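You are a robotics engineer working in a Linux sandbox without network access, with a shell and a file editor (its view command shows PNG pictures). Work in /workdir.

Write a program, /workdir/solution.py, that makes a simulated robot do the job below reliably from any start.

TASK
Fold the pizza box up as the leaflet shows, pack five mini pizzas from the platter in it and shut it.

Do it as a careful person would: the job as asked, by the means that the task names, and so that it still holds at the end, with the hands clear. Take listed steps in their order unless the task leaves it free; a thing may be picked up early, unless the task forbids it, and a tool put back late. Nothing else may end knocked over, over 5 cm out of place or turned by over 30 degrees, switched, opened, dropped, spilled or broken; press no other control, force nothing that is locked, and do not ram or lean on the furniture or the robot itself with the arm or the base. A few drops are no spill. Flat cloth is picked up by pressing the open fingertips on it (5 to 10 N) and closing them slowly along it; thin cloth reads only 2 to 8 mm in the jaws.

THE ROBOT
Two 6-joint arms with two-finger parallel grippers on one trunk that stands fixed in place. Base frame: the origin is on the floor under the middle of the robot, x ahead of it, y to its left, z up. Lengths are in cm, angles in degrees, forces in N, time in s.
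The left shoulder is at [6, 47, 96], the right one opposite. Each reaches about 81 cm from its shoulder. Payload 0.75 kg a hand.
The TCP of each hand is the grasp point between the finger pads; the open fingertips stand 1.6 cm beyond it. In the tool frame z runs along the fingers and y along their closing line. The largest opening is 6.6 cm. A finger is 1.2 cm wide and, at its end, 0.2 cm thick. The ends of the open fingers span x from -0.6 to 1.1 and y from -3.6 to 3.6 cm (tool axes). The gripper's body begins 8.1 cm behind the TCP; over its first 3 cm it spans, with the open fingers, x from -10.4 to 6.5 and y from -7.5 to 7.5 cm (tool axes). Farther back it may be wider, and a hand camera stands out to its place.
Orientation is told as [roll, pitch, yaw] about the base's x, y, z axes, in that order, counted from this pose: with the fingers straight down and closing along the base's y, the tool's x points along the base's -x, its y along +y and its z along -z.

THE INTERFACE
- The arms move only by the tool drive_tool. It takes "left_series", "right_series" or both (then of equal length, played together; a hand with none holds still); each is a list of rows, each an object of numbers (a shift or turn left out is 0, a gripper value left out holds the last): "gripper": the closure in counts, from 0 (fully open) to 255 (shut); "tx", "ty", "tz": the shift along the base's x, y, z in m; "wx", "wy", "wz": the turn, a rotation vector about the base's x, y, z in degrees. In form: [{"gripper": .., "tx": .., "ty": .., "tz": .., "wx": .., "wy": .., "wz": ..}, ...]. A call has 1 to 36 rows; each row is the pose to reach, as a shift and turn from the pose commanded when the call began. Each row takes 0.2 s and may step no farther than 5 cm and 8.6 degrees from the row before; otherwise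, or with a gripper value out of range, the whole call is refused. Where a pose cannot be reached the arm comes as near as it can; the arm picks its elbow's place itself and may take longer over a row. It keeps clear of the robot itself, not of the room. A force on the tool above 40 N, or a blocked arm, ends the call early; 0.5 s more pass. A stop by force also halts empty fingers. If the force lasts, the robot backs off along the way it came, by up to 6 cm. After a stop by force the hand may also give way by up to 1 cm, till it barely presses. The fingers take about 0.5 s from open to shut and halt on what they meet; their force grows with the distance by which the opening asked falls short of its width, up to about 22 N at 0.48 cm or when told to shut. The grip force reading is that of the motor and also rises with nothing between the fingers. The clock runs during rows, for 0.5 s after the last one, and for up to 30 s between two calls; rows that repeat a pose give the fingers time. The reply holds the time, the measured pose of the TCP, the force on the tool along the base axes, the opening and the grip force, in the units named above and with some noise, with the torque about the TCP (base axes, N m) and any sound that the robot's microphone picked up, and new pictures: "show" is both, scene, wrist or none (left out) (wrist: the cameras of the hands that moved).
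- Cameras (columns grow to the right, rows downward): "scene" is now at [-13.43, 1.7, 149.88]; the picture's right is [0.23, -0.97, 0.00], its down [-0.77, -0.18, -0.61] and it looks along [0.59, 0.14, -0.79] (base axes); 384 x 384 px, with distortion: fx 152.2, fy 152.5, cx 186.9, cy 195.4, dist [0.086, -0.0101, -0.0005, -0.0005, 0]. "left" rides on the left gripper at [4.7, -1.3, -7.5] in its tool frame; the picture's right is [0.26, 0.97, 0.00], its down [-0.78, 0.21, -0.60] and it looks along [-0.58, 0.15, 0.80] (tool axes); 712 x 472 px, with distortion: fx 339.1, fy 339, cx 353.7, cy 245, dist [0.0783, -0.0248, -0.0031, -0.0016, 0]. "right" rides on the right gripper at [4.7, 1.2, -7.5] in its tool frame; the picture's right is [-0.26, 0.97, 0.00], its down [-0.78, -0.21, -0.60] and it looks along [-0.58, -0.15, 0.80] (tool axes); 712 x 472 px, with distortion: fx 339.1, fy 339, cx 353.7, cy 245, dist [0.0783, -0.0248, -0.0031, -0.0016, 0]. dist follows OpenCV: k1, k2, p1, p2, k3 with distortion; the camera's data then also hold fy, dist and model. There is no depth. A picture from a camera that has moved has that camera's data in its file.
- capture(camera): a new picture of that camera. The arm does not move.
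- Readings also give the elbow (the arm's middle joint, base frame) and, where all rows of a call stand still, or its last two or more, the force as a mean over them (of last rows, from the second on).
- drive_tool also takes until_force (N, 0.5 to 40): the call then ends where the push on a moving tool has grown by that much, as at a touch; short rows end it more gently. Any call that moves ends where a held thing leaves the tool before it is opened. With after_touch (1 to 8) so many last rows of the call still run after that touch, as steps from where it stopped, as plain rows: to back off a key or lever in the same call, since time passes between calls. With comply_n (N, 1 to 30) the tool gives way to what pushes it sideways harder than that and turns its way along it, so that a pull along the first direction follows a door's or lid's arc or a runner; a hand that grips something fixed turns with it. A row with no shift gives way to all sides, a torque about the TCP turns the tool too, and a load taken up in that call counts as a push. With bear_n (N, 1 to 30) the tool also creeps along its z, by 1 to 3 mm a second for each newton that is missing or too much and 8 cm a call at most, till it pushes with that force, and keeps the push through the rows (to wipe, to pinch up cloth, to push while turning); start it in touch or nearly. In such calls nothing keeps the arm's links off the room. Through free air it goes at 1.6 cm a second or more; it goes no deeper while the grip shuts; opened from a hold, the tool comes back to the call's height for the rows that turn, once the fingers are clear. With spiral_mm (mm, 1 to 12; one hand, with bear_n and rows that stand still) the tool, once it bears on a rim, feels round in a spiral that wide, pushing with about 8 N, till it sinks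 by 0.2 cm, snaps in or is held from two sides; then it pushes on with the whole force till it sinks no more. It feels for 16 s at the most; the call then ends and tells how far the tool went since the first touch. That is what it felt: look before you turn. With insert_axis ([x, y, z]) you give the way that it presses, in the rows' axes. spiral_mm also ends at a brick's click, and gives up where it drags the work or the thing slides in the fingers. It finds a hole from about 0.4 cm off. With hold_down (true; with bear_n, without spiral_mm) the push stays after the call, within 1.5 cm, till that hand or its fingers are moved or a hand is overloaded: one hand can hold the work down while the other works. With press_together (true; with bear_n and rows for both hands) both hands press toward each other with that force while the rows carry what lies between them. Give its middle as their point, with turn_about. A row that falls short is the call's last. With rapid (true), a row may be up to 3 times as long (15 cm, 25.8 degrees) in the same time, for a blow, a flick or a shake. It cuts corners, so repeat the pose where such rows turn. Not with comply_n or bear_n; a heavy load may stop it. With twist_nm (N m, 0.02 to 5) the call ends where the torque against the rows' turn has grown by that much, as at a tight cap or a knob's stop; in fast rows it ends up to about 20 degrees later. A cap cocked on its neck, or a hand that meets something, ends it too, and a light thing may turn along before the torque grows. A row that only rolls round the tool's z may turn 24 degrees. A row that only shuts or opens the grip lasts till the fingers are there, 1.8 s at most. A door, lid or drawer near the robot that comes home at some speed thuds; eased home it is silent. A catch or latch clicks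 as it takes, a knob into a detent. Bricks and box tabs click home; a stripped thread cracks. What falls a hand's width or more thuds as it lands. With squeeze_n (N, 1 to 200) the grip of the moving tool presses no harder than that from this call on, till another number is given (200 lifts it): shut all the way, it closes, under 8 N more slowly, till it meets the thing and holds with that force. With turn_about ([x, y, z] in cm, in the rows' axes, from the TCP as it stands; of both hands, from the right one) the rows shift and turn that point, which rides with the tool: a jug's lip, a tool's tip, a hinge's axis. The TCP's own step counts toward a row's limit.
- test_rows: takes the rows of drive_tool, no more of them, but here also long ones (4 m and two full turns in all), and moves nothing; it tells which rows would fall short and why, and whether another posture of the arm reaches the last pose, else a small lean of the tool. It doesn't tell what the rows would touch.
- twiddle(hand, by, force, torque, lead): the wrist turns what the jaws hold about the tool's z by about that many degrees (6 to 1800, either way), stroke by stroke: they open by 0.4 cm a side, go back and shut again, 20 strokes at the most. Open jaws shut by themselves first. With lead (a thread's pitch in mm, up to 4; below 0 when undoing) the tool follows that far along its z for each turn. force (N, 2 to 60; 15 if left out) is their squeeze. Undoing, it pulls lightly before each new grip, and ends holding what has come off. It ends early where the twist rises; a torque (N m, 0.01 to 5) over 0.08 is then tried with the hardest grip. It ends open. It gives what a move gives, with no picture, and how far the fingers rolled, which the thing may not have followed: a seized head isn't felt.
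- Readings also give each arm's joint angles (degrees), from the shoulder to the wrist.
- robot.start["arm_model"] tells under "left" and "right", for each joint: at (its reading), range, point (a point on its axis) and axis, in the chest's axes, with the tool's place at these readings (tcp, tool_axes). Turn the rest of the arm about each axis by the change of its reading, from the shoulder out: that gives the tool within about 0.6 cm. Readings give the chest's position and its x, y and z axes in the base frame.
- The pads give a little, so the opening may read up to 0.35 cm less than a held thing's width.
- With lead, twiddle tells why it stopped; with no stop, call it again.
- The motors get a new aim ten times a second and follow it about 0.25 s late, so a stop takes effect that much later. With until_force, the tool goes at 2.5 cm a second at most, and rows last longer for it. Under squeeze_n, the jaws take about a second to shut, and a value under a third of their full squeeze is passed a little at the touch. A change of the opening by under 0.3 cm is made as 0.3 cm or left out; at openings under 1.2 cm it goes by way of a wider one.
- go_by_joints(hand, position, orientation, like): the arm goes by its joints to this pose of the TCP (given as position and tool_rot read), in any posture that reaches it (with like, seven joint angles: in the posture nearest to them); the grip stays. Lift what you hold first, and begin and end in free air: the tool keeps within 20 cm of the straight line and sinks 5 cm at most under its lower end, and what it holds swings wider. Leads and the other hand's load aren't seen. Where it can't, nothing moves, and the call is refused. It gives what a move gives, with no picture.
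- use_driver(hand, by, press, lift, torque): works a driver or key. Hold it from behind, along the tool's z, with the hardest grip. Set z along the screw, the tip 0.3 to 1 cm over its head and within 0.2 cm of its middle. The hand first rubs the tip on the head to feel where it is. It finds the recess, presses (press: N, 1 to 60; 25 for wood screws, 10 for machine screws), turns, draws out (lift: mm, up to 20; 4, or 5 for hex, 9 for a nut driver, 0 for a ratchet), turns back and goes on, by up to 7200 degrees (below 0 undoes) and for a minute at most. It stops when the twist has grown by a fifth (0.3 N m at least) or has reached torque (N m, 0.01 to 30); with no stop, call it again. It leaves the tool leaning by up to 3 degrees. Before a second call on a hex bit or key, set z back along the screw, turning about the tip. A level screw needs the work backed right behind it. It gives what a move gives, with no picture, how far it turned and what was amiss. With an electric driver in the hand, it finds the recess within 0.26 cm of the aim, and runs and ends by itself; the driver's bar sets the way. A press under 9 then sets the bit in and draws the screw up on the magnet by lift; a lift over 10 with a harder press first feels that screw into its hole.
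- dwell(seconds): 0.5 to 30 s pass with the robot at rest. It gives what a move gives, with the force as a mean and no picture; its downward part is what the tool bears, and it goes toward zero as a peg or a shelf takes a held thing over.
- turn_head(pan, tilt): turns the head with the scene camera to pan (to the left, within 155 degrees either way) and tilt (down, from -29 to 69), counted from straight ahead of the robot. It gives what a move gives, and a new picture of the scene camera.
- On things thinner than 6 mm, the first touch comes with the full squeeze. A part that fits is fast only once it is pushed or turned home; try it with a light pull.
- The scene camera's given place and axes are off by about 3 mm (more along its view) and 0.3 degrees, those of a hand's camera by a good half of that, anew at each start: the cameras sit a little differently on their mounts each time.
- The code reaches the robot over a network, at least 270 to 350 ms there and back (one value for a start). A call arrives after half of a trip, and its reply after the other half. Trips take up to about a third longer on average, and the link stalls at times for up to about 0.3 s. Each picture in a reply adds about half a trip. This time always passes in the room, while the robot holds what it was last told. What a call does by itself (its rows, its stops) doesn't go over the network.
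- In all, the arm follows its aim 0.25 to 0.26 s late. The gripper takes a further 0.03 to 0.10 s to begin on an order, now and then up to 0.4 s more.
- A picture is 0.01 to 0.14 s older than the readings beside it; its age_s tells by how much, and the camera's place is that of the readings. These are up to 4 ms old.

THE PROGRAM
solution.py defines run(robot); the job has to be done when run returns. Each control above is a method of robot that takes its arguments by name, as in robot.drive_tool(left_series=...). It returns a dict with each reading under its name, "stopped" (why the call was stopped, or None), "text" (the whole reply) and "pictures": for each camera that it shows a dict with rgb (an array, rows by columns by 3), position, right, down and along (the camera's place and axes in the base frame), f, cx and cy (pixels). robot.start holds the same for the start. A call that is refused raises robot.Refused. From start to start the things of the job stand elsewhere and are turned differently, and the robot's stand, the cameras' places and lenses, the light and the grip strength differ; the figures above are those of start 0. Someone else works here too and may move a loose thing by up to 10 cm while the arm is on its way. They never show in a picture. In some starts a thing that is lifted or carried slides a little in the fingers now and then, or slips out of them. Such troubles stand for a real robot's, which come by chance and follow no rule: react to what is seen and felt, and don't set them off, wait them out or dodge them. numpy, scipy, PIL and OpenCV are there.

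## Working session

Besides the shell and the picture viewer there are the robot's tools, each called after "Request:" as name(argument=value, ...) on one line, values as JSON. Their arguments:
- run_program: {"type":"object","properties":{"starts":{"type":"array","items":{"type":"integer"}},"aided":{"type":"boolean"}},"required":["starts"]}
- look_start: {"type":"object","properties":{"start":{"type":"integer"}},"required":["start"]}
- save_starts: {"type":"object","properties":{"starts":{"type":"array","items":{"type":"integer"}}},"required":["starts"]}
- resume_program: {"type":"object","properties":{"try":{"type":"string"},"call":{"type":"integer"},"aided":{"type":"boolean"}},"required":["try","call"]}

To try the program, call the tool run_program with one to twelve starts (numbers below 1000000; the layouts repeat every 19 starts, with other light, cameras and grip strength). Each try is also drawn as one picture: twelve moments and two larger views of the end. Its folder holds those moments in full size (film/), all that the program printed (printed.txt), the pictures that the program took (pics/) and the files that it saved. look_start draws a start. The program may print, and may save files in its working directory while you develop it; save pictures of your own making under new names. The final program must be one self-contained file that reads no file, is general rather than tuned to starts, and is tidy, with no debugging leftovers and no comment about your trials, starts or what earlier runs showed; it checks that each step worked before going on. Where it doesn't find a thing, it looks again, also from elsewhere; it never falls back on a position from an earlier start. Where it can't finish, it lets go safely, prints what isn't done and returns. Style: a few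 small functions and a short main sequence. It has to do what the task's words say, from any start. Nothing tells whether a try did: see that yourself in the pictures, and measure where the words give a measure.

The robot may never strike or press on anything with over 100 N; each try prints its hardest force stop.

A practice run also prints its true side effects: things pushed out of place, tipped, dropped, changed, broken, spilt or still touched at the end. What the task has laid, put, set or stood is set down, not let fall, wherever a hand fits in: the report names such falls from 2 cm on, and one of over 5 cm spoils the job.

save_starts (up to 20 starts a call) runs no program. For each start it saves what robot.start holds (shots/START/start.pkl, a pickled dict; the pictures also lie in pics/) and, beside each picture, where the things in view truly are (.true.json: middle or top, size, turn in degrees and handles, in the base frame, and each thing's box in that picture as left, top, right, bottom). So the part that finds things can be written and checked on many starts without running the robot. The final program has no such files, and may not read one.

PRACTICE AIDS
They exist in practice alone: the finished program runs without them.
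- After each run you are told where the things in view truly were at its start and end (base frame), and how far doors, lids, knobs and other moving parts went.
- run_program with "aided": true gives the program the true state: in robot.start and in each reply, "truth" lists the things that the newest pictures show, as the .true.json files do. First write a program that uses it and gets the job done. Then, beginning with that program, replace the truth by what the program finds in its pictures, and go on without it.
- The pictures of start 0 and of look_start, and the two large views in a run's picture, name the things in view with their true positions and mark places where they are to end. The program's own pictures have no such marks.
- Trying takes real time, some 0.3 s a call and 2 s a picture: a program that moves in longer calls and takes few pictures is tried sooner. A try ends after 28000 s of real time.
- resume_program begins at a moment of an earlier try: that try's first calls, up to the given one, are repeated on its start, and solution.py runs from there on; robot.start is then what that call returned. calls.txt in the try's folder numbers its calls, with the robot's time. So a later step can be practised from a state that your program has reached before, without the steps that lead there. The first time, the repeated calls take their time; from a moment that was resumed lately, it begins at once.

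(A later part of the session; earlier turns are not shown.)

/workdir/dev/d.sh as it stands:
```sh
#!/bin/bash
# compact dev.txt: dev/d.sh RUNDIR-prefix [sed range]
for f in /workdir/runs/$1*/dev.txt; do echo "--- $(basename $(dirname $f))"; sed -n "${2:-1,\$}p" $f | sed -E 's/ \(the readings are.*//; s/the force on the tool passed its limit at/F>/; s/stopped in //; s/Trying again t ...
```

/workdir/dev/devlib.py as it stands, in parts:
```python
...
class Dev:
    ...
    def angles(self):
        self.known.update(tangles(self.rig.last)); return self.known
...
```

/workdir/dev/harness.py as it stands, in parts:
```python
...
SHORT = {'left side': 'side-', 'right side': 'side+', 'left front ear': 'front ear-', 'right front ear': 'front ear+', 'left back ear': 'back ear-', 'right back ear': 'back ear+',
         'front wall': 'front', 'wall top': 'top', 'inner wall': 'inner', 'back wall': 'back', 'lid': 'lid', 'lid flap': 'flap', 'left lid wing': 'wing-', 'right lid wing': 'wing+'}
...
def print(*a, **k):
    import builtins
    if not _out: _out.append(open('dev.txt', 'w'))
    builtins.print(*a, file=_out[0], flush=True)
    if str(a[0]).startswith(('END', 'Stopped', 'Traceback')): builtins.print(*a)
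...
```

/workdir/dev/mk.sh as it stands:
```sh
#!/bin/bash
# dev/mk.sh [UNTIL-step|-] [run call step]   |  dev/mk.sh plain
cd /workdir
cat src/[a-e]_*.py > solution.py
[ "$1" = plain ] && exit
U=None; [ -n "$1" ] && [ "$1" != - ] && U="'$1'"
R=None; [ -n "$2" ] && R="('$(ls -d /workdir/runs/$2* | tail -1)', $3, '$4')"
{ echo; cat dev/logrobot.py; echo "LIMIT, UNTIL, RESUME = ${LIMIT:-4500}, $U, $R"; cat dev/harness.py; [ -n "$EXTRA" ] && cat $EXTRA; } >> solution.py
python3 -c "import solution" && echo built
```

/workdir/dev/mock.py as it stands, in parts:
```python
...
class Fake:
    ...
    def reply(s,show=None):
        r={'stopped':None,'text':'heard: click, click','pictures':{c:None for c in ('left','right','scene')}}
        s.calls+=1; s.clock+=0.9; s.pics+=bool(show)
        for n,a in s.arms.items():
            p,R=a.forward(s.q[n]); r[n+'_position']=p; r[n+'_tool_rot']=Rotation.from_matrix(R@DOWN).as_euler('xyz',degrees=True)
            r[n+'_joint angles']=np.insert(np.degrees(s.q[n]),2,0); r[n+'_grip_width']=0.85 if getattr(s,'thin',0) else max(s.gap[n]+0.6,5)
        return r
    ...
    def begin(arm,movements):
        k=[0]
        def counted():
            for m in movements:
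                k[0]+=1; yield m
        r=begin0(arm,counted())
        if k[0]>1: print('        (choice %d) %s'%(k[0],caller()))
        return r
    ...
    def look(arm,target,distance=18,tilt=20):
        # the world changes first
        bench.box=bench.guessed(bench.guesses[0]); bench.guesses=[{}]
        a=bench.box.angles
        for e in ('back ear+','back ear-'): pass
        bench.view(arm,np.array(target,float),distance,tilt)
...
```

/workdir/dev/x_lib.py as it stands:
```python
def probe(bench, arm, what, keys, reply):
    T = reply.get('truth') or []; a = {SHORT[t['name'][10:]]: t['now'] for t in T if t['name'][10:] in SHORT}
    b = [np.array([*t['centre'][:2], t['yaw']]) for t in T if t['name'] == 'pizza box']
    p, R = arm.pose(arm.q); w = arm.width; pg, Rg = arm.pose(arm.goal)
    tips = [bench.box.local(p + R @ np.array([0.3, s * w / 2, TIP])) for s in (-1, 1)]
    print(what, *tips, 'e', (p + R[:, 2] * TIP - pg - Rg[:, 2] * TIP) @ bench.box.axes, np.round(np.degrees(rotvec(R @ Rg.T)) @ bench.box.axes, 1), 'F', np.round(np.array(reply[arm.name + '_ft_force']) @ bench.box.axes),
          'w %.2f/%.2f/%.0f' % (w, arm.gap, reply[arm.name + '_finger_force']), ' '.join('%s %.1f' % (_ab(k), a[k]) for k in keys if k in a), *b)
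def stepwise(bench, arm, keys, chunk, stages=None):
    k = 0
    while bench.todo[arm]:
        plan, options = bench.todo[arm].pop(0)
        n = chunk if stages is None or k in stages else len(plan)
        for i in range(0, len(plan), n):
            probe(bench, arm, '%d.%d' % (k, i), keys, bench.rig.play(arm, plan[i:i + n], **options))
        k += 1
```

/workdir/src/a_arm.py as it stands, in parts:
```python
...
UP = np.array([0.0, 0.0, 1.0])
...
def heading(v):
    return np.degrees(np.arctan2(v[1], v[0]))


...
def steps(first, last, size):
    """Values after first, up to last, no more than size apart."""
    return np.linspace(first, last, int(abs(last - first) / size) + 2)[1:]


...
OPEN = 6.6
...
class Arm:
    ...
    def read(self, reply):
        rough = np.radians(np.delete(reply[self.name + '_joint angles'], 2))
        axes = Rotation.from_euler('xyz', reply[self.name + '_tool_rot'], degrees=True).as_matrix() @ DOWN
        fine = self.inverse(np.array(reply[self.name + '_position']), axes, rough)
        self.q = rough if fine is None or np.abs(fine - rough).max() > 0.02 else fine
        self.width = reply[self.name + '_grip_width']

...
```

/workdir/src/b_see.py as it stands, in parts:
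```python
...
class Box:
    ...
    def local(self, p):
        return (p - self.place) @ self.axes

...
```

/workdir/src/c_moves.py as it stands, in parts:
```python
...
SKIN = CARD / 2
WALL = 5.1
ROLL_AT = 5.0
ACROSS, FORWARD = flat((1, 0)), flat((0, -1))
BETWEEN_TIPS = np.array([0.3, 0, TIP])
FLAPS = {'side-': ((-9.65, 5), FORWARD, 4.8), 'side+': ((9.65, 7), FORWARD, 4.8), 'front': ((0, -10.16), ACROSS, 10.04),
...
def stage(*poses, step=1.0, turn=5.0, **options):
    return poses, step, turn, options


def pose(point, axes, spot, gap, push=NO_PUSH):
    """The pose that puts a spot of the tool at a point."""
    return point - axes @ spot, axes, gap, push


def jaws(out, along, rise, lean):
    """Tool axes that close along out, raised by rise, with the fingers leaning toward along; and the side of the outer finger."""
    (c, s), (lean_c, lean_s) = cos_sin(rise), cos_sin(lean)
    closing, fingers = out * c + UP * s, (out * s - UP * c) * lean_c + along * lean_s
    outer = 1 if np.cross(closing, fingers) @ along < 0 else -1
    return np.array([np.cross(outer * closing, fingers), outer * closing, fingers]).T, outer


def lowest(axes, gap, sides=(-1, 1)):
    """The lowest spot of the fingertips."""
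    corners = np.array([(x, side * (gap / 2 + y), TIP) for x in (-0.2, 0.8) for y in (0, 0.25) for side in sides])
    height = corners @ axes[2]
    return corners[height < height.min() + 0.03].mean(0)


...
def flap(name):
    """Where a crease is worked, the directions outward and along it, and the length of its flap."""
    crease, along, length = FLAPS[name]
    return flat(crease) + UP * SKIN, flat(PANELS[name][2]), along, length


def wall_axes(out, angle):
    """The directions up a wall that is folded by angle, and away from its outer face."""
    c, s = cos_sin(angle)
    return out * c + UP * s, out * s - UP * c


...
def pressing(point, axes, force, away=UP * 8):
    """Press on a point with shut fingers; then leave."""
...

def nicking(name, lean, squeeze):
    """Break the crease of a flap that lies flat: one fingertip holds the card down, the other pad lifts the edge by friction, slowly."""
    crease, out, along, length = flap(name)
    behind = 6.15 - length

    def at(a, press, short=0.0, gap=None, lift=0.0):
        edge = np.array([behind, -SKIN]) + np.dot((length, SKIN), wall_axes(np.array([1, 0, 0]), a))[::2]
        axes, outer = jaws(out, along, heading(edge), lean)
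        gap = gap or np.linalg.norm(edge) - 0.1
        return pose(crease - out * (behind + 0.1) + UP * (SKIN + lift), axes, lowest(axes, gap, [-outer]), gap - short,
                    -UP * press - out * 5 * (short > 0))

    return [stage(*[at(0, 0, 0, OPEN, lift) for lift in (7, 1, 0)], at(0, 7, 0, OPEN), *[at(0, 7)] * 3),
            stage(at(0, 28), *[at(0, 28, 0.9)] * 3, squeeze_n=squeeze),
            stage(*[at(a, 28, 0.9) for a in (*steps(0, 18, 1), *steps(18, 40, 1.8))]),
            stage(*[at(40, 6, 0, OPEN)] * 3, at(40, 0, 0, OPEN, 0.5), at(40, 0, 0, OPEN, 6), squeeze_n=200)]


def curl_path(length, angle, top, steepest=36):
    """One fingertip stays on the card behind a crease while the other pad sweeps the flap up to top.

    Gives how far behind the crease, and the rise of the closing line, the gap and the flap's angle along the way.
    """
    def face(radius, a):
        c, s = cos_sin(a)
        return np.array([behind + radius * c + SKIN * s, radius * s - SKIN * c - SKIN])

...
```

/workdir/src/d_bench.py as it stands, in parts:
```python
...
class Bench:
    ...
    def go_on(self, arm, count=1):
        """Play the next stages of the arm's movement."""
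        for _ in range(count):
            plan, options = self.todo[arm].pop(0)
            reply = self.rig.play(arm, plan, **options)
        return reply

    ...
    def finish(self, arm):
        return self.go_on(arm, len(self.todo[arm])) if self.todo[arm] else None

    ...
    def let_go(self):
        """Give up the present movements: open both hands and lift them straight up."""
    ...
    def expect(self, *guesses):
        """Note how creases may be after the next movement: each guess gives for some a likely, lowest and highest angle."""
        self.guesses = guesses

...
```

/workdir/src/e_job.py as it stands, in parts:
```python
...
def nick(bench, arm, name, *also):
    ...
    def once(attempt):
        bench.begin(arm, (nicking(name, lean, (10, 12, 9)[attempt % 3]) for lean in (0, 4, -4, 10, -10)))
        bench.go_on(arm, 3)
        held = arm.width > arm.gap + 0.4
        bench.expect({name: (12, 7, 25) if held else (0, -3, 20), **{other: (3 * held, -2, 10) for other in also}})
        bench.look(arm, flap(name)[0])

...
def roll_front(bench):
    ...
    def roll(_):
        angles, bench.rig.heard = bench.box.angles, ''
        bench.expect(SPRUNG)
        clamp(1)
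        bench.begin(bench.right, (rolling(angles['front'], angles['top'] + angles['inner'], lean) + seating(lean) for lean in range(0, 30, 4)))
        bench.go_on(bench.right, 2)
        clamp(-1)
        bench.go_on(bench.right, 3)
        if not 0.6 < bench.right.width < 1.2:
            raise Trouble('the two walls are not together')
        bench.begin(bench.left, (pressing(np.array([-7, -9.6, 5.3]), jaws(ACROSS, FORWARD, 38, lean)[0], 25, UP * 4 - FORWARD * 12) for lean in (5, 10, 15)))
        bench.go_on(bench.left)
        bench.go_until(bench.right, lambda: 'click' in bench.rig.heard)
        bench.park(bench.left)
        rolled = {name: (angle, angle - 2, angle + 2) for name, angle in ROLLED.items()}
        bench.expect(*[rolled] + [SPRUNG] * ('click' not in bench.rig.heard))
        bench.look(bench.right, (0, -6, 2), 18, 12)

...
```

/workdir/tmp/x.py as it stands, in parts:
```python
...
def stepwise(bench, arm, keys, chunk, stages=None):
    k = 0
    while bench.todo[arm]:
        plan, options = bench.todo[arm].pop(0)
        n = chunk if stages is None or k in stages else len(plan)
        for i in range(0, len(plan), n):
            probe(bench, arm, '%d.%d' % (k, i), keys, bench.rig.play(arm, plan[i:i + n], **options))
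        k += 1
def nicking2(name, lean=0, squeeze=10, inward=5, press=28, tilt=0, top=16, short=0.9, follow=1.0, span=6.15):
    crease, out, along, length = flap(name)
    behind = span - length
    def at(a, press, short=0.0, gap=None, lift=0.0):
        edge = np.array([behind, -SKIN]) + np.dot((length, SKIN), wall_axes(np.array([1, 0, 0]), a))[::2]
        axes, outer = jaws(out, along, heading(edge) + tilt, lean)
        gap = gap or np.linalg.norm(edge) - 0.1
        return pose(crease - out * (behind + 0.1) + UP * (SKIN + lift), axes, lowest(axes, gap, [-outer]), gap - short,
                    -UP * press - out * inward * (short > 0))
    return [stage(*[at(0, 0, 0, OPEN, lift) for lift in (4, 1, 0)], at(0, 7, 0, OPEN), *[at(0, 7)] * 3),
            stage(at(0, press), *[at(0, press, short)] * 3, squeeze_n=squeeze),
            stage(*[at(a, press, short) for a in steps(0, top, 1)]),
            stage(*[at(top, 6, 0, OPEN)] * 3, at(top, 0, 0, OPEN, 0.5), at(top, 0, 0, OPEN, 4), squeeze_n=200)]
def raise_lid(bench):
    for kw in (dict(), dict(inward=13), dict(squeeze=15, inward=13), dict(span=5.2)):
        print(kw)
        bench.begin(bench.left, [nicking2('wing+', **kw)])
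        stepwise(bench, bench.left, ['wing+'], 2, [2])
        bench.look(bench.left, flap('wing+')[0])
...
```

```bash
cd /workdir/dev; ./d.sh 055 | sed -E 's/ \[[0-9. -]+\]$//' | cut -c1-140
```

```text
--- 055_start6
== raise_lid at #187
{}
0.0 [ 7.07 26.12  .3 ] [13.14 26.13  .03] e [0.05 .12 .02] [-.1 -.2  .1] F [ 9. -4. -2.] w 6.08/6.06/0 wing+ .0
1.0 [ 7.08 26.14  .29] [12.99 26.16  .  ] e [-.01  .15  .  ] [-.1  .   .2] F [ 4.  . 26.] w 5.92/5.16/8 wing+ .0
2.0 [ 7.1  26.13  .28] [12.99 26.15  .05] e [-.01  .14 -.05] [-.2  .7  .2] F [11. -3. 29.] w 5.90/5.16/8 wing+ .7
2.2 [ 7.12 26.14  .25] [13.02 26.15  .18] e [ .02  .14 -.06] [-.2  .3  .1] F [10. -2. 29.] w 5.90/5.15/10 wing+ 3.2
2.4 [ 7.1  26.12  .25] [13.   26.14  .3 ] e [ .    .13 -.07] [-.2  .3  .1] F [ 9. -2. 30.] w 5.90/5.15/10 wing+ 5.0
2.6 [ 7.1  26.14  .29] [12.98 26.16  .46] e [ .    .15 -.04] [-.2  .4  .2] F [ 9. -2. 29.] w 5.88/5.14/9 wing+ 6.7
2.8 [ 7.09 26.14  .28] [12.97 26.16  .57] e [-.    .15 -.05] [-.1  .4  .2] F [10. -3. 30.] w 5.88/5.13/9 wing+ 8.5
2.10 [ 7.12 26.13  .28] [12.95 26.16  .71] e [ .01  .14 -.05] [-.1  .3  .2] F [10. -1. 29.] w 5.85/5.12/8 wing+ 10.6
2.12 [ 7.12 26.13  .28] [12.94 26.15  .79] e [ .02  .14 -.08] [-.1  .7  .2] F [10. -1. 28.] w 5.85/5.11/8 wing+ 11.8
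2.14 [ 7.1  26.14  .26] [12.91 26.16  .92] e [ .    .15 -.09] [0.2 .4 .2] F [10. -2. 29.] w 5.85/5.10/8 wing+ 13.6
2.16 [ 7.11 26.13  .27] [12.9  26.16  .95] e [-.12  .15 -.12] [0.1 .8 .2] F [10. -2. 31.] w 5.83/5.09/10 wing+ 13.7
3.0 [ 7.2  26.09  4.37] [13.74 26.08  5.25] e [0.05 .08 .05] [ .1 -.1 -.1] F [ 1.  . -5.] w 6.60/6.60/0 wing+ .1
#204 raise_lid (42.1 .0 1) .15 .04 -.9 [49 .29][71 .73] | top 78/86
{'inward': 13}
0.0 [ 7.12 25.99  .31] [13.19 26.02  .04] e [0.11 .   .03] [-.3 -.3  .4] F [10. -5.  1.] w 6.08/6.06/0 wing+ .1
1.0 [ 7.12 26.02  .3 ] [13.01 26.05  .01] e [0.02 .03 .01] [-.2  .   .3] F [15. -1. 27.] w 5.90/5.16/10 wing+ .0
2.0 [ 7.12 26.01  .29] [13.02 26.05  .07] e [ .02  .03 -.03] [-.2  .5  .4] F [18. -2. 30.] w 5.90/5.16/9 wing+ 1.1
2.2 [ 7.13 26.03  .29] [13.01 26.05  .2 ] e [ .02  .04 -.03] [-.2  .4  .3] F [19. -2. 28.] w 5.88/5.15/9 wing+ 3.0
2.4 [ 7.12 25.99  .31] [13.   26.03  .37] e [ .02  .01 -.01] [-.2  .2  .3] F [18. -4. 28.] w 5.88/5.15/9 wing+ 5.0
2.6 [ 7.12 25.99  .3 ] [13.   26.02  .46] e [ .02  .01 -.03] [-.3  .4  .3] F [19. -3. 27.] w 5.88/5.14/9 wing+ 6.6
2.8 [ 7.15 25.99  .29] [13.   26.02  .55] e [ .04  .   -.06] [-.2  .7  .3] F [18. -2. 30.] w 5.85/5.13/8 wing+ 8.1
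2.10 [ 7.13 26.    .3 ] [12.97 26.04  .71] e [ .02  .02 -.04] [-.2  .5  .4] F [19. -4. 27.] w 5.85/5.12/8 wing+ 10.3
2.12 [ 7.13 26.01  .28] [12.95 26.05  .8 ] e [ .03  .03 -.07] [-.1  .6  .4] F [16. -2. 28.] w 5.85/5.11/9 wing+ 11.9
2.14 [ 7.13 25.99  .3 ] [12.92 26.03  .96] e [ .03  .01 -.05] [-.3  .4  .3] F [17. -2. 28.] w 5.83/5.10/10 wing+ 14.0
2.16 [ 7.13 25.99  .3 ] [12.92 26.02  1.  ] e [-.09  .   -.08] [0.1 .6 .3] F [16. -3. 29.] w 5.83/5.09/9 wing+ 14.5
3.0 [ 7.18 26.01  4.35] [13.72 25.98  5.23] e [ .03 -.    .03] [-.  -.2 -.3] F [ .  . -4.] w 6.60/6.60/0 wing+ .1
#219 raise_lid (42.0 .1 1) .09 .06 -.7 [47 .35] | top 78/86
{'squeeze': 15, 'inward': 13}
0.0 [ 7.1  26.04  .33] [13.2  26.07  .06] e [0.1  .05 .05] [-.2 -.3  .3] F [ 6. -4. -3.] w 6.10/6.06/0 wing+ .1
1.0 [ 7.11 26.06  .31] [13.05 26.09  .02] e [0.04 .07 .02] [-.2 -.1  .3] F [13.  . 25.] w 5.95/5.16/13 wing+ -.0
2.0 [ 7.12 26.05  .29] [13.06 26.09  .11] e [ .04  .07 -.01] [-.2  .2  .3] F [19. -3. 28.] w 5.95/5.16/12 wing+ 1.3
2.2 [ 7.12 26.06  .29] [13.07 26.09  .2 ] e [ .05  .08 -.03] [-.2  .5  .3] F [18. -2. 29.] w 5.95/5.15/16 wing+ 2.8
2.4 [ 7.11 26.06  .3 ] [13.06 26.1   .32] e [ .04  .08 -.04] [-.1  .6  .4] F [17. -3. 28.] w 5.95/5.15/16 wing+ 4.5
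2.6 [ 7.13 26.07  .31] [13.04 26.1   .44] e [ .04  .09 -.04] [-.   .8  .3] F [17. -2. 29.] w 5.92/5.14/15 wing+ 6.2
2.8 [ 7.13 26.05  .3 ] [13.04 26.09  .6 ] e [ .05  .07 -.03] [-.1  .4  .3] F [18. -3. 28.] w 5.92/5.13/15 wing+ 8.7
2.10 [ 7.12 26.06  .29] [13.01 26.1   .71] e [ .04  .08 -.04] [-.2  .4  .3] F [18. -4. 28.] w 5.90/5.12/15 wing+ 10.4
2.12 [ 7.12 26.06  .29] [12.99 26.09  .81] e [ .04  .08 -.06] [-.3  .6  .3] F [19. -3. 28.] w 5.90/5.11/15 wing+ 11.9
2.14 [ 7.14 26.07  .27] [13.01 26.11  .9 ] e [ .08  .09 -.09] [-.3  .8  .4] F [18. -2. 28.] w 5.90/5.10/14 wing+ 13.4
2.16 [ 7.16 26.07  .28] [13.   26.11  .95] e [-.04  .09 -.11] [-.   .9  .4] F [16. -2. 30.] w 5.88/5.09/14 wing+ 14.2
3.0 [ 7.18 26.02  4.39] [13.72 26.01  5.27] e [0.03 .02 .07] [-.  -.2 -.1] F [-.  . -5.] w 6.60/6.60/0 wing+ .1
#236 raise_lid (41.9 -.0 2) .14 -.02 -.5 [48 .31][75 .77] | top 78/86
{'span': 5.2}
0.0 [ 8.09 26.15  .3 ] [13.2  26.15  .02] e [0.12 .14 .02] [-.1 -.1  . ] F [ 9. -4. -.] w 5.12/5.11/1 wing+ .1
1.0 [ 8.13 26.15  .29] [12.97 26.14  .01] e [0.02 .15 .01] [-.1  .  -.1] F [ .  2. 24.] w 4.85/4.21/9 wing+ .1
2.0 [ 8.14 26.15  .27] [12.97 26.14  .08] e [ .03  .15 -.04] [-.   .4 -.1] F [11. -1. 30.] w 4.83/4.21/8 wing+ 1.4
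2.2 [ 8.17 26.15  .26] [12.97 26.14  .19] e [ .04  .15 -.05] [ .   .5 -.1] F [11. -2. 28.] w 4.80/4.20/10 wing+ 3.1
2.4 [ 8.17 26.16  .26] [12.97 26.16  .3 ] e [ .05  .16 -.07] [ .   .5 -. ] F [10. -2. 30.] w 4.80/4.20/10 wing+ 4.8
2.6 [ 8.19 26.17  .29] [12.98 26.17  .45] e [ .07  .17 -.04] [-.   .5 -. ] F [11. -3. 29.] w 4.80/4.19/9 wing+ 6.6
2.8 [ 8.16 26.15  .27] [12.95 26.15  .54] e [ .05  .15 -.07] [-.   .6  . ] F [10. -2. 30.] w 4.80/4.18/9 wing+ 8.3
2.10 [ 8.17 26.15  .27] [12.93 26.14  .69] e [ .04  .14 -.06] [-.1  .2 -.1] F [11. -1. 28.] w 4.78/4.17/9 wing+ 10.5
2.12 [ 8.17 26.15  .26] [12.92 26.14  .77] e [ .06  .14 -.09] [-.1  .6 -. ] F [10. -2. 29.] w 4.78/4.17/8 wing+ 11.8
2.14 [ 8.2  26.15  .28] [12.91 26.14  .91] e [-.05  .14 -.1 ] [ .1  .5 -. ] F [ 7. -1. 30.] w 4.75/4.16/8 wing+ 13.1
2.16 [ 8.2  26.14  .28] [12.9  26.14  .97] e [-.04  .14 -.1 ] [0.1 .5 . ] F [ 8. -2. 29.] w 4.75/4.15/8 wing+ 13.6
3.0 [ 8.1  25.97  4.41] [14.57 25.95  5.42] e [-.02 -.04  .07] [-.  -.  -.2] F [ . -1. -5.] w 6.55/6.60/0 wing+ .2
#253 raise_lid (41.8 -.1 2) .17 -.07 -.8 [51 .30][77 .78] | top 78/86
END [41.6  .   3. ] wing- 0 flap 0 lid 0 top 86 back -0 wing+ 0 front 89 inner 93
```

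```bash
cd /workdir; python3 - <<'E'
s=open('tmp/x.py').read()
s=s[:s.index('def raise_lid(bench):')]
s=s.replace("for a in steps(0, top, 1)])","for a in (*steps(0, 12, pace[0]), *steps(12, 20, pace[1]), *steps(20, top, pace[2]))])").replace("top=16","top=40, pace=(1, 1, 1.8)")
s+='''
def trial(bench, name, chunk, **kw):
    print(name, kw)
    bench.begin(bench.left, [nicking2(name, **kw)])
    stepwise(bench, bench.left, [name], chunk, [2])
    bench.expect({name: (7, -3, 25)})
    bench.look(bench.left, flap(name)[0])
    return bench.box.angles[name] > 6
def raise_lid(bench):
    for name in ('wing+', 'wing-'):
        for chunk, kw in ((18, dict()), (18, dict(inward=13)), (18, dict(squeeze=15, inward=13)), (3, dict(top=30))):
            if trial(bench, name, chunk, **kw): break
STEPS = [raise_lid]
'''
open('tmp/x.py','w').write(s)
E
EXTRA=tmp/x.py dev/mk.sh - 054_start6 187 raise_lid
```

```text
built
```

Request:
resume_program(try="054_start6", call=187, aided=true)

```text
start 6: the program ran to its end; ended at 621 s after 29 calls; force stops 1, the hardest at 47 N; side effects: none; picture: runs/056_start6/film.png
truly, at the start (base frame, cm): pizza box middle [46.6, 15.2, 74.1], turned -12.0 degrees; mini pizza middle [50.6, -31.6, 76.0], turned -154.0 degrees; pizza box inside top [46.7, 15.4, 74.3], turned -12.0 degrees; mini pizza middle [50.1, -22.2, 76.0], turned -84.0 degrees; mini pizza middle [58.3, -35.1, 76.0], turned 66.0 degrees; mini pizza middle [42.8, -28.1, 76.0], turned -14.0 degrees; mini pizza middle [57.9, -25.7, 76.0], turned 136.0 degrees; platter middle [52.3, -27.8, 74.6], turned 66.0 degrees; pizza box left front ear middle [32.1, 5.3, 74.1], turned to -0.0 degrees (shut 90.0, open 0.0); pizza box wall top middle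 [43.4, 0.2, 74.1], turned to -0.0 degrees (shut 90.0, open 0.0); pizza box inner wall middle [42.8, -2.4, 74.1], turned to 0.0 degrees (shut 90.0, open 0.0); pizza box front wall middle [44.0, 2.9, 74.1], turned to -0.0 degrees (shut 90.0, open 0.0); pizza box left side middle [34.8, 17.7, 74.1], turned to 0.0 degrees (shut 90.0, open 0.0); pizza box right front ear middle [55.7, 0.2, 74.1], turned to -0.0 degrees (shut 90.0, open 0.0); pizza box left back ear middle [37.5, 30.0, 74.1], turned to 0.0 degrees (shut 90.0, open 0.0); pizza box right side middle [58.4, 12.6, 74.1], turned to 0.0 degrees (shut 90.0, open 0.0)
truly, at the end (base frame, cm): pizza box middle [41.7, 0.0, 74.2], turned 2.0 degrees; mini pizza middle [50.6, -31.6, 76.0], turned -154.0 degrees; pizza box inside top [41.7, 0.2, 74.3], turned 2.0 degrees; mini pizza middle [50.1, -22.2, 76.0], turned -84.0 degrees; mini pizza middle [58.3, -35.1, 76.0], turned 66.0 degrees; mini pizza middle [42.8, -28.1, 76.0], turned -14.0 degrees; mini pizza middle [57.9, -25.7, 76.0], turned 136.0 degrees; pizza box left lid wing middle [29.8, 24.6, 74.2], turned to 0.2 degrees (shut 90.0, open 0.0); pizza box lid middle [40.9, 24.6, 74.1], turned to 0.0 degrees (shut 90.0, open 0.0); pizza box lid flap middle [40.5, 36.2, 74.2], turned to 0.1 degrees (shut 90.0, open 0.0); pizza box back wall middle [41.3, 12.6, 74.2], turned to -0.0 degrees (shut 90.0, open 0.0); pizza box right lid wing middle [51.9, 25.3, 74.6], turned to 14.3 degrees (shut 90.0, open 0.0); pizza box right back ear middle [48.4, 10.0, 76.6], turned to 91.3 degrees (shut 90.0, open 0.0); pizza box left side middle [32.2, -0.3, 76.6], turned to 91.4 degrees (shut 90.0, open 0.0); pizza box right side middle [51.4, 0.4, 76.6], turned to 89.1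 degrees (shut 90.0, open 0.0); pizza box wall top middle [42.1, -9.8, 79.0], turned to 86.2 degrees (shut 90.0, open 0.0)
truly, parts that move: pizza box left front ear turns from 90 (shut) to 0 (open) degrees: -0 at the start, -0 to -0 on the way, -0 at the end; pizza box wall top turns from 90 (shut) to 0 (open) degrees: -0 at the start, -0 to 86.2 on the way, 86.2 at the end; pizza box inner wall turns from 90 (shut) to 0 (open) degrees: 0 at the start, 0 to 93 on the way, 93 at the end; pizza box front wall turns from 90 (shut) to 0 (open) degrees: -0 at the start, -0 to 89.4 on the way, 89.4 at the end; pizza box left side turns from 90 (shut) to 0 (open) degrees: 0 at the start, 0 to 91.4 on the way, 91.4 at the end; pizza box right front ear turns from 90 (shut) to 0 (open) degrees: -0 at the start, -0 to -0 on the way, -0 at the end; pizza box left back ear turns from 90 (shut) to 0 (open) degrees: 0 at the start, 0 to 90 on the way, 90 at the end; pizza box right side turns from 90 (shut) to 0 (open) degrees: 0 at the start, 0 to 89.1 on the way, 89.1 at the end
Stopped: stopped in row 2 (left hand): the force on the tool passed its limit at 47 N (the readings are from after the stop); the commanded pose is now the measured one. Not done: raise lid.
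END [41.7  0.   2. ] wing- 0 lid 0 flap 0 be- 90 back -0 wing+ 14 be+ 91 side- 91 side+ 89
```

```bash
cd /workdir/dev; ./d.sh 056 | grep -v "^[03]\.0" | sed -E 's/ \[[0-9. -]+\]$//' | cut -c1-140
```

```text
--- 056_start6
== raise_lid at #187
wing+ {}
1.0 [ 7.08 26.14  .29] [12.99 26.16  .  ] e [-.01  .15  .  ] [-.1  .   .2] F [ 4.  . 26.] w 5.92/5.16/8 wing+ .0
2.0 [ 7.13 26.13  .29] [12.31 26.14  .89] e [-.39  .14 -.15] [0.2 1.2 .2] F [ 3.  . 32.] w 5.22/5.09/0 wing+ .1
2.18 [ 7.16 26.14  .29] [11.59 26.14  2.1 ] e [-.37  .14 -.32] [0.2 .8 .1] F [ 4. -. 29.] w 4.78/4.79/0 wing+ .1
#197 trial (42.1 -.0 1) .10 -.00 -.6 [50 .27][82 .82] | top 78/86 be- 99/90 wing+ 2/0
wing+ {'inward': 13}
1.0 [ 7.06 26.09  .31] [13.06 26.1   .02] e [0.01 .1  .02] [-.1  .   .1] F [14.  . 24.] w 6.00/5.16/7 wing+ -.0
2.0 [ 7.09 26.09  .29] [12.97 26.1   1.02] e [-.08  .09 -.08] [0.1 .8 .1] F [17. -1. 28.] w 5.92/5.09/9 wing+ 14.9
2.18 [ 7.14 26.11  .32] [12.32 26.12  2.48] e [-.01  .11 -.12] [0.3 .5 .3] F [12.  1. 30.] w 5.62/4.79/10 wing+ 38.5
#207 trial (42.0 .0 2) .18 .01 -.4 [46 .20][83 .85] | top 78/86 be- 99/90 wing+ 18/14
wing- {}
1.0 [-13.16  25.99  -.03] [-7.32 25.98  .23] e [-.19 -.02 -.05] [ .1  .2 -.1] F [-8. -1. 24.] w 5.85/5.16/10 wing- .3
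2.0 [-12.5   26.03   .93] [-7.4  26.    .27] e [ .16  .02 -.14] [-.1 -.4 -.3] F [-3. -1. 18.] w 5.15/5.09/0 wing- .0
2.18 [-11.79  26.06   2.1 ] [-7.43 26.02  .31] e [ .13  .04 -.31] [-.2 -.9 -.4] F [-4. -1. 19.] w 4.72/4.79/0 wing- .0
  #213 row 2 (left hand): F> 47 N
Stopped: row 2 (left hand): F> 47 N
END [41.7  .   2. ] wing- 0 lid 0 flap 0 be- 90 back -0 wing+ 14 be+ 91 side- 91 side+ 89
```

```bash
cd /workdir; cat dev/x_lib.py > tmp/x.py; cat >> tmp/x.py <<'E'
def nicking2(name, s1, s2, inward, press, rate, top=16, short=0.9, span=6.15, tilt=0):
    crease, out, along, length = flap(name)
    behind = span - length
    def at(a, press, short=0.0, gap=None, lift=0.0):
        edge = np.array([behind, -SKIN]) + np.dot((length, SKIN), wall_axes(np.array([1, 0, 0]), a))[::2]
        axes, outer = jaws(out, along, heading(edge) + tilt, 0)
        gap = gap or np.linalg.norm(edge) - 0.1
        return pose(crease - out * (behind + 0.1) + UP * (SKIN + lift), axes, lowest(axes, gap, [-outer]), gap - short,
                    -UP * press - out * inward * (short > 0) * np.interp(a, [0, 8], [0.4, 1]))
    return [stage(*[at(0, 0, 0, OPEN, lift) for lift in (1.5, 0.7, 0)], at(0, 7, 0, OPEN), *[at(0, 7)] * 3),
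            stage(at(0, press), *[at(0, press, short)] * 3, *[at(a, press, short) for a in steps(0, 5, 1)], squeeze_n=s1),
            stage(*[at(a, press, short) for a in steps(5, top, rate)], squeeze_n=s2),
            stage(*[at(top, 6, 0, OPEN)] * 3, at(5, 0, 0, OPEN, 0.5), at(0, 0, 0, OPEN, 1.5), squeeze_n=200)]
def angle_of(reply, name):
    return {SHORT[t['name'][10:]]: t['now'] for t in reply['truth'] if t['name'][10:] in SHORT}.get(name, np.nan)
def series(bench, arm, name, variants, rates):
    for v in variants:
        bench.look(arm, flap(name)[0], 20); out = ''
        for rate in rates:
            try:
                bench.begin(arm, [nicking2(name, *v, rate)]); r = bench.go_on(arm, 2); a1 = angle_of(r, name); r = bench.go_on(arm)
                p, R = arm.pose(arm.q); out += ' | r%.0f: %.0f>%.0f w%.2f F%s' % (rate, a1, angle_of(r, name), arm.width, np.round(np.array(r[arm.name + '_ft_force']) @ bench.box.axes))
                out += ' rest %.1f' % angle_of(bench.finish(arm), name)
            except Trouble as t:
                out += ' | STOP'; bench.let_go()
        print('T', name, v, out)
def raise_lid(bench):
    for name in ('wing+', 'wing-', 'flap'):
        series(bench, bench.left, name, [(10, 10, 5, 28), (10, 10, 11, 22), (10, 15, 5, 24), (10, 15, 10, 22), (10, 22, 10, 24)], (3, 1))
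STEPS = [raise_lid]
E
EXTRA=tmp/x.py dev/mk.sh - 054_start6 187 raise_lid
```

```text
built
```

Request:
resume_program(try="054_start6", call=187, aided=true)

```text
start 6: the program ran to its end; ended at 991 s after 190 calls; force stops 0; side effects: none; picture: runs/057_start6/film.png
truly, at the start (base frame, cm): pizza box middle [46.6, 15.2, 74.1], turned -12.0 degrees; mini pizza middle [50.6, -31.6, 76.0], turned -154.0 degrees; pizza box inside top [46.7, 15.4, 74.3], turned -12.0 degrees; mini pizza middle [50.1, -22.2, 76.0], turned -84.0 degrees; mini pizza middle [58.3, -35.1, 76.0], turned 66.0 degrees; mini pizza middle [42.8, -28.1, 76.0], turned -14.0 degrees; mini pizza middle [57.9, -25.7, 76.0], turned 136.0 degrees; platter middle [52.3, -27.8, 74.6], turned 66.0 degrees; pizza box left front ear middle [32.1, 5.3, 74.1], turned to -0.0 degrees (shut 90.0, open 0.0); pizza box wall top middle [43.4, 0.2, 74.1], turned to -0.0 degrees (shut 90.0, open 0.0); pizza box inner wall middle [42.8, -2.4, 74.1], turned to 0.0 degrees (shut 90.0, open 0.0); pizza box front wall middle [44.0, 2.9, 74.1], turned to -0.0 degrees (shut 90.0, open 0.0); pizza box left side middle [34.8, 17.7, 74.1], turned to 0.0 degrees (shut 90.0, open 0.0); pizza box right front ear middle [55.7, 0.2, 74.1], turned to -0.0 degrees (shut 90.0, open 0.0); pizza box left back ear middle [37.5, 30.0, 74.1], turned to 0.0 degrees (shut 90.0, open 0.0); pizza box right side middle [58.4, 12.6, 74.1], turned to 0.0 degrees (shut 90.0, open 0.0)
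truly, at the end (base frame, cm): pizza box middle [42.8, -1.1, 74.2], turned 2.0 degrees; mini pizza middle [50.6, -31.6, 76.0], turned -154.0 degrees; pizza box inside top [42.8, -1.0, 74.3], turned 2.0 degrees; mini pizza middle [50.1, -22.2, 76.0], turned -84.0 degrees; mini pizza middle [58.3, -35.1, 76.0], turned 66.0 degrees; mini pizza middle [42.8, -28.1, 76.0], turned -14.0 degrees; mini pizza middle [57.9, -25.7, 76.0], turned 136.0 degrees; pizza box left lid wing middle [30.8, 23.3, 74.2], turned to 0.2 degrees (shut 90.0, open 0.0); pizza box lid flap middle [41.4, 35.0, 74.3], turned to 4.9 degrees (shut 90.0, open 0.0); pizza box lid middle [41.9, 23.5, 74.1], turned to 0.0 degrees (shut 90.0, open 0.0); pizza box wall top middle [43.2, -11.0, 79.0], turned to 86.1 degrees (shut 90.0, open 0.0); pizza box left back ear middle [35.6, 8.4, 76.5], turned to 89.8 degrees (shut 90.0, open 0.0); pizza box front wall middle [43.2, -11.3, 76.6], turned to 89.4 degrees (shut 90.0, open 0.0); platter middle [52.3, -27.8, 74.6], turned 66.0 degrees; pizza box inner wall middle [43.2, -10.6, 76.6], turned to 93.1 degrees (shut 90.0, open 0.0); pizza box back wall middle [42.3, 11.4, 74.2], turned to -0.0 degrees (shut 90.0, open 0.0)
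truly, parts that move: pizza box left front ear turns from 90 (shut) to 0 (open) degrees: -0 at the start, -0 to -0 on the way, -0 at the end; pizza box wall top turns from 90 (shut) to 0 (open) degrees: -0 at the start, -0 to 86.2 on the way, 86.1 at the end; pizza box inner wall turns from 90 (shut) to 0 (open) degrees: 0 at the start, 0 to 93.1 on the way, 93.1 at the end; pizza box front wall turns from 90 (shut) to 0 (open) degrees: -0 at the start, -0 to 89.4 on the way, 89.4 at the end; pizza box left side turns from 90 (shut) to 0 (open) degrees: 0 at the start, 0 to 91.4 on the way, 91.3 at the end; pizza box right front ear turns from 90 (shut) to 0 (open) degrees: -0 at the start, -0 to -0 on the way, -0 at the end; pizza box left back ear turns from 90 (shut) to 0 (open) degrees: 0 at the start, 0 to 90 on the way, 89.8 at the end; pizza box right side turns from 90 (shut) to 0 (open) degrees: 0 at the start, 0 to 89.1 on the way, 89 at the end
END [42.8 -1.1  2. ] wing- 0 flap 5 lid 0 top 86 be- 90 front 89 inner 93 back -0
```

```bash
cd /workdir/dev; grep -E "^T|F>|force on|Trace|Error" ../runs/057*/dev.txt | cut -c1-160
```

```text
T wing+ (10, 10, 5, 28)  | r3: 4>14 w5.90 F[10. -3. 28.] rest 0.1 | r1: 4>14 w5.75 F[10. -3. 28.] rest 0.1
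T wing+ (10, 10, 11, 22)  | r3: 4>14 w5.83 F[13. -2. 24.] rest 0.1 | r1: 4>14 w5.55 F[11. -1. 25.] rest 0.1
T wing+ (10, 15, 5, 24)  | r3: 4>14 w5.80 F[ 8. -1. 26.] rest 0.1 | r1: 4>14 w5.65 F[ 9. -2. 25.] rest 0.1
T wing+ (10, 15, 10, 22)  | r3: 4>14 w5.80 F[12. -1. 24.] rest 0.1 | r1: 4>13 w5.58 F[10. -1. 26.] rest 0.1
T wing+ (10, 22, 10, 24)  | r3: 4>15 w5.90 F[13. -1. 26.] rest 0.1 | r1: 4>14 w5.58 F[12. -2. 25.] rest 0.1
T wing- (10, 10, 5, 28)  | r3: 5>0 w5.20 F[-4. -1. 19.] rest 0.2 | r1: 4>0 w5.15 F[-4. -1. 17.] rest 0.1
T wing- (10, 10, 11, 22)  | r3: 4>0 w5.25 F[-7. -0. 13.] rest 0.1 | r1: 0>0 w5.10 F[-9.  1. 12.] rest 0.1
T wing- (10, 15, 5, 24)  | r3: 4>14 w5.67 F[-6.  1. 17.] rest 0.1 | r1: 4>-0 w5.15 F[-3. -3. 14.] rest 0.1
T wing- (10, 15, 10, 22)  | r3: 4>0 w5.15 F[-8.  1. 12.] rest 0.1 | r1: 1>1 w4.97 F[-11.   1.  16.] rest 1.2
T wing- (10, 22, 10, 24)  | r3: 5>15 w5.47 F[-10.  -1.  16.] rest 0.1 | r1: 4>13 w5.33 F[-8.  0. 17.] rest 0.1
T flap (10, 10, 5, 28)  | r3: 5>15 w5.80 F[-1.  6. 21.] rest 0.1 | r1: 4>15 w5.78 F[-2.  7. 22.] rest 0.6
T flap (10, 10, 11, 22)  | r3: 5>15 w5.70 F[-1. 11. 18.] rest 1.0 | r1: 4>13 w5.28 F[ 1.  9. 16.] rest 1.4
T flap (10, 15, 5, 24)  | r3: 6>16 w5.75 F[-1.  6. 19.] rest 1.8 | r1: 6>17 w5.65 F[-1.  6. 18.] rest 2.3
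T flap (10, 15, 10, 22)  | r3: 7>18 w5.75 F[-2. 11. 19.] rest 3.2 | r1: 7>18 w5.62 F[-1. 10. 18.] rest 3.6
T flap (10, 22, 10, 24)  | r3: 8>19 w5.60 F[-3. 11. 21.] rest 4.4 | r1: 9>19 w5.55 F[-0. 11. 19.] rest 4.9
```

```bash
cd /workdir; python3 - <<'E'
p='src/c_moves.py'; s=open(p).read()
a=s.index('def nicking('); b=s.index('def curl_path(')
new='''def nicking(name, lean, squeeze):
    """Break the crease of a flap that lies flat: one fingertip holds the card down, the other pad lifts the edge by friction."""
    crease, out, along, length = flap(name)
    behind = 6.15 - length

    def at(a, press, short=0.0, gap=None, lift=0.0):
        edge = np.array([behind, -SKIN]) + np.dot((length, SKIN), wall_axes(np.array([1, 0, 0]), a))[::2]
        axes, outer = jaws(out, along, heading(edge), lean)
        gap = gap or np.linalg.norm(edge) - 0.1
        point = crease - out * (behind + 0.1) + UP * (SKIN + lift - PAD_GIVE * press)
        return pose(point, axes, lowest(axes, gap, [-outer]), gap - short, -UP * press - out * np.interp(a, [0, 8], [4, 9]) * (short > 0))

    return [stage(*[at(0, 0, 0, OPEN, lift) for lift in (7, 1, 0)], at(0, 7, 0, OPEN), *[at(0, 7)] * 3),
            stage(*[at(0, press) for press in (13, 19, 24)], *[at(a, 24, 1.3) for a in (0, 0, 0, 1.5, 3, 4.5)], squeeze_n=10),
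            stage(*[at(a, 24, 1.3) for a in steps(4.5, 40, 2)], squeeze_n=squeeze),
            stage(*[at(40, 6, 0, OPEN)] * 3, at(40, 0, 0, OPEN, 0.5), at(40, 0, 0, OPEN, 6), squeeze_n=200)]


'''
s=s[:a]+new+s[b:]
s=s.replace("ROLL_AT = 5.0\n","ROLL_AT = 5.0\nPAD_GIVE = 0.008\n")
open(p,'w').write(s)
p='src/e_job.py'; s=open(p).read()
s=s.replace("(10, 12, 9)[attempt % 3]","(20, 15, 24)[attempt % 3]")
s=s.replace("""        bench.begin(bench.left, (pressing(np.array([-7, -9.6, 5.3]), jaws(ACROSS, FORWARD, 38, lean)[0], 25, UP * 4 - FORWARD * 12) for lean in (5, 10, 15)))
""","""        bench.finish(bench.left)
        ridge = np.array([-7, bench.box.local(bench.right.pose(bench.right.q)[0])[1] + 0.5, WALL + 0.2])
        bench.begin(bench.left, (pressing(ridge, jaws(ACROSS, FORWARD, 38, lean)[0], 25, UP * 4 - FORWARD * 12) for lean in (5, 10, 15)))
""")
open(p,'w').write(s)
E
cat dev/x_lib.py > tmp/x.py; cat >> tmp/x.py <<'E'
def raise_lid(bench):
    for name in ('wing+', 'wing-', 'flap'):
        bench.look(bench.left, flap(name)[0], 20)
        bench.begin(bench.left, [nicking(name, 0, 20)])
        stepwise(bench, bench.left, [name], 99)
STEPS = [raise_lid]
E
EXTRA=tmp/x.py dev/mk.sh - 054_start6 187 raise_lid
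```

```text
built
```

Request:
resume_program(try="054_start6", call=187, aided=true)

```text
start 6: the program ran to its end; ended at 612 s after 27 calls; force stops 0; side effects: none; picture: runs/058_start6/film.png
truly, at the start (base frame, cm): pizza box middle [46.6, 15.2, 74.1], turned -12.0 degrees; mini pizza middle [50.6, -31.6, 76.0], turned -154.0 degrees; pizza box inside top [46.7, 15.4, 74.3], turned -12.0 degrees; mini pizza middle [50.1, -22.2, 76.0], turned -84.0 degrees; mini pizza middle [58.3, -35.1, 76.0], turned 66.0 degrees; mini pizza middle [42.8, -28.1, 76.0], turned -14.0 degrees; mini pizza middle [57.9, -25.7, 76.0], turned 136.0 degrees; platter middle [52.3, -27.8, 74.6], turned 66.0 degrees; pizza box left front ear middle [32.1, 5.3, 74.1], turned to -0.0 degrees (shut 90.0, open 0.0); pizza box wall top middle [43.4, 0.2, 74.1], turned to -0.0 degrees (shut 90.0, open 0.0); pizza box inner wall middle [42.8, -2.4, 74.1], turned to 0.0 degrees (shut 90.0, open 0.0); pizza box front wall middle [44.0, 2.9, 74.1], turned to -0.0 degrees (shut 90.0, open 0.0); pizza box left side middle [34.8, 17.7, 74.1], turned to 0.0 degrees (shut 90.0, open 0.0); pizza box right front ear middle [55.7, 0.2, 74.1], turned to -0.0 degrees (shut 90.0, open 0.0); pizza box left back ear middle [37.5, 30.0, 74.1], turned to 0.0 degrees (shut 90.0, open 0.0); pizza box right side middle [58.4, 12.6, 74.1], turned to 0.0 degrees (shut 90.0, open 0.0)
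truly, at the end (base frame, cm): pizza box middle [42.3, -0.7, 74.2], turned 1.0 degrees; mini pizza middle [50.6, -31.6, 76.0], turned -154.0 degrees; pizza box inside top [42.3, -0.5, 74.3], turned 1.0 degrees; mini pizza middle [50.1, -22.2, 76.0], turned -84.0 degrees; mini pizza middle [58.3, -35.1, 76.0], turned 66.0 degrees; mini pizza middle [42.8, -28.1, 76.0], turned -14.0 degrees; mini pizza middle [57.9, -25.7, 76.0], turned 136.0 degrees; pizza box left lid wing middle [30.8, 24.0, 74.5], turned to 9.4 degrees (shut 90.0, open 0.0); pizza box lid flap middle [41.6, 35.5, 74.4], turned to 6.4 degrees (shut 90.0, open 0.0); pizza box lid middle [41.8, 23.9, 74.1], turned to 0.0 degrees (shut 90.0, open 0.0); pizza box wall top middle [42.5, -10.6, 79.0], turned to 86.2 degrees (shut 90.0, open 0.0); pizza box front wall middle [42.5, -10.9, 76.6], turned to 89.4 degrees (shut 90.0, open 0.0); platter middle [52.3, -27.8, 74.6], turned 66.0 degrees; pizza box inner wall middle [42.5, -10.2, 76.6], turned to 93.0 degrees (shut 90.0, open 0.0); pizza box back wall middle [42.0, 11.9, 74.2], turned to -0.0 degrees (shut 90.0, open 0.0); pizza box right lid wing middle [52.9, 24.5, 74.5], turned to 10.4 degrees (shut 90.0, open 0.0)
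truly, parts that move: pizza box left front ear turns from 90 (shut) to 0 (open) degrees: -0 at the start, -0 to -0 on the way, -0 at the end; pizza box wall top turns from 90 (shut) to 0 (open) degrees: -0 at the start, -0 to 86.2 on the way, 86.2 at the end; pizza box inner wall turns from 90 (shut) to 0 (open) degrees: 0 at the start, 0 to 93 on the way, 93 at the end; pizza box front wall turns from 90 (shut) to 0 (open) degrees: -0 at the start, -0 to 89.4 on the way, 89.4 at the end; pizza box left side turns from 90 (shut) to 0 (open) degrees: 0 at the start, 0 to 91.4 on the way, 91.4 at the end; pizza box right front ear turns from 90 (shut) to 0 (open) degrees: -0 at the start, -0 to -0 on the way, -0 at the end; pizza box left back ear turns from 90 (shut) to 0 (open) degrees: 0 at the start, 0 to 90 on the way, 89.9 at the end; pizza box right side turns from 90 (shut) to 0 (open) degrees: 0 at the start, 0 to 89.1 on the way, 89.1 at the end
END [42.3 -0.7  1. ] wing- 9 flap 6 lid 0 top 86 be- 90 front 89 inner 93 back -0
```

```bash
cd /workdir/dev; ./d.sh 058 | sed -E 's/ \[[0-9. -]+\]$//' | cut -c1-140
```

```text
--- 058_start6
== raise_lid at #187
#191 raise_lid (42.2 -.0 1) .09 -.00 -.1 [53 .33][75 .76] | top 78/86 be- 99/90
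0.0 [ 7.24 26.05  .31] [13.31 26.07  .06] e [0.22 .06 .1 ] [-.3 -.5  .3] F [10. -5. -.] w 6.08/6.06/0 wing+ .0
1.0 [ 7.26 26.05  .28] [13.11 26.08  .28] e [0.14 .06 .17] [-.3  .1  .3] F [13. -2. 27.] w 5.85/4.75/8 wing+ 3.8
2.0 [ 7.5  26.07  .3 ] [11.4  26.08  1.91] e [-.3   .08 -.22] [0.5 .7 .4] F [ 6. -. 26.] w 4.22/4.39/0 wing+ 10.4
3.0 [ 7.1  25.99  6.44] [13.18 25.95  9.  ] e [-.03 -.03  .03] [ .   .3 -.3] F [-.  1. -4.] w 6.60/6.60/0 wing+ 10.4
#198 raise_lid (41.9 -.3 2) .09 -.26 -.5 [117 .76] | top 78/86 be- 99/90 wing+ 0/10
0.0 [-13.54  26.03  -.  ] [-7.49 25.99  .24] e [-.47  .01  .03] [ .5  .4 -.3] F [-7.  3. 12.] w 6.05/6.06/0 wing- .3
1.0 [-13.09  26.04   .22] [-7.49 26.    .24] e [-.24  .02  .11] [-.2 -.3 -.5] F [-10.   3.  24.] w 5.60/4.75/9 wing- 3.8
2.0 [-11.82  26.03   1.96] [-7.94 26.01  .31] e [-.14  .02 -.19] [ .4 -.1 -.4] F [-13.   2.  20.] w 4.22/4.39/0 wing- 9.4
3.0 [-13.29  25.94   8.94] [-7.22 25.91  6.35] e [-.09 -.08 -.05] [-.1  .  -.2] F [-.  . -5.] w 6.60/6.60/0 wing- 9.4
#207 raise_lid (42.4 -.4 1) .10 -.17 -.2 [53 .35][66 .64] | top 78/86 be- 99/90 wing- 0/9 wing+ 0/10
0.0 [ .02 32.8   .26] [ .   38.91 -.03] e [0.01 .56 .03] [0.1 .2 .2] F [-6.  4. 10.] w 6.12/6.06/2 flap .2
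1.0 [ .05 32.82  .23] [ .01 38.52  .22] e [0.03 .37 .11] [-.4 -.2  .4] F [-2.  8. 24.] w 5.70/4.75/9 flap 3.9
2.0 [-.03 33.36  .33] [-.08 37.26  2.03] e [-.06  .34 -.19] [-.6 -.1  .7] F [ 1. 11. 20.] w 4.25/4.39/0 flap 6.4
3.0 [ .04 32.43  6.46] [ .06 38.42  9.11] e [0.05 .03 .03] [-.3  .1 -.2] F [-1. -1. -4.] w 6.55/6.60/0 flap 6.4
END [42.3 -.7  1. ] wing- 9 flap 6 lid 0 top 86 be- 90 front 89 inner 93 back -0
```

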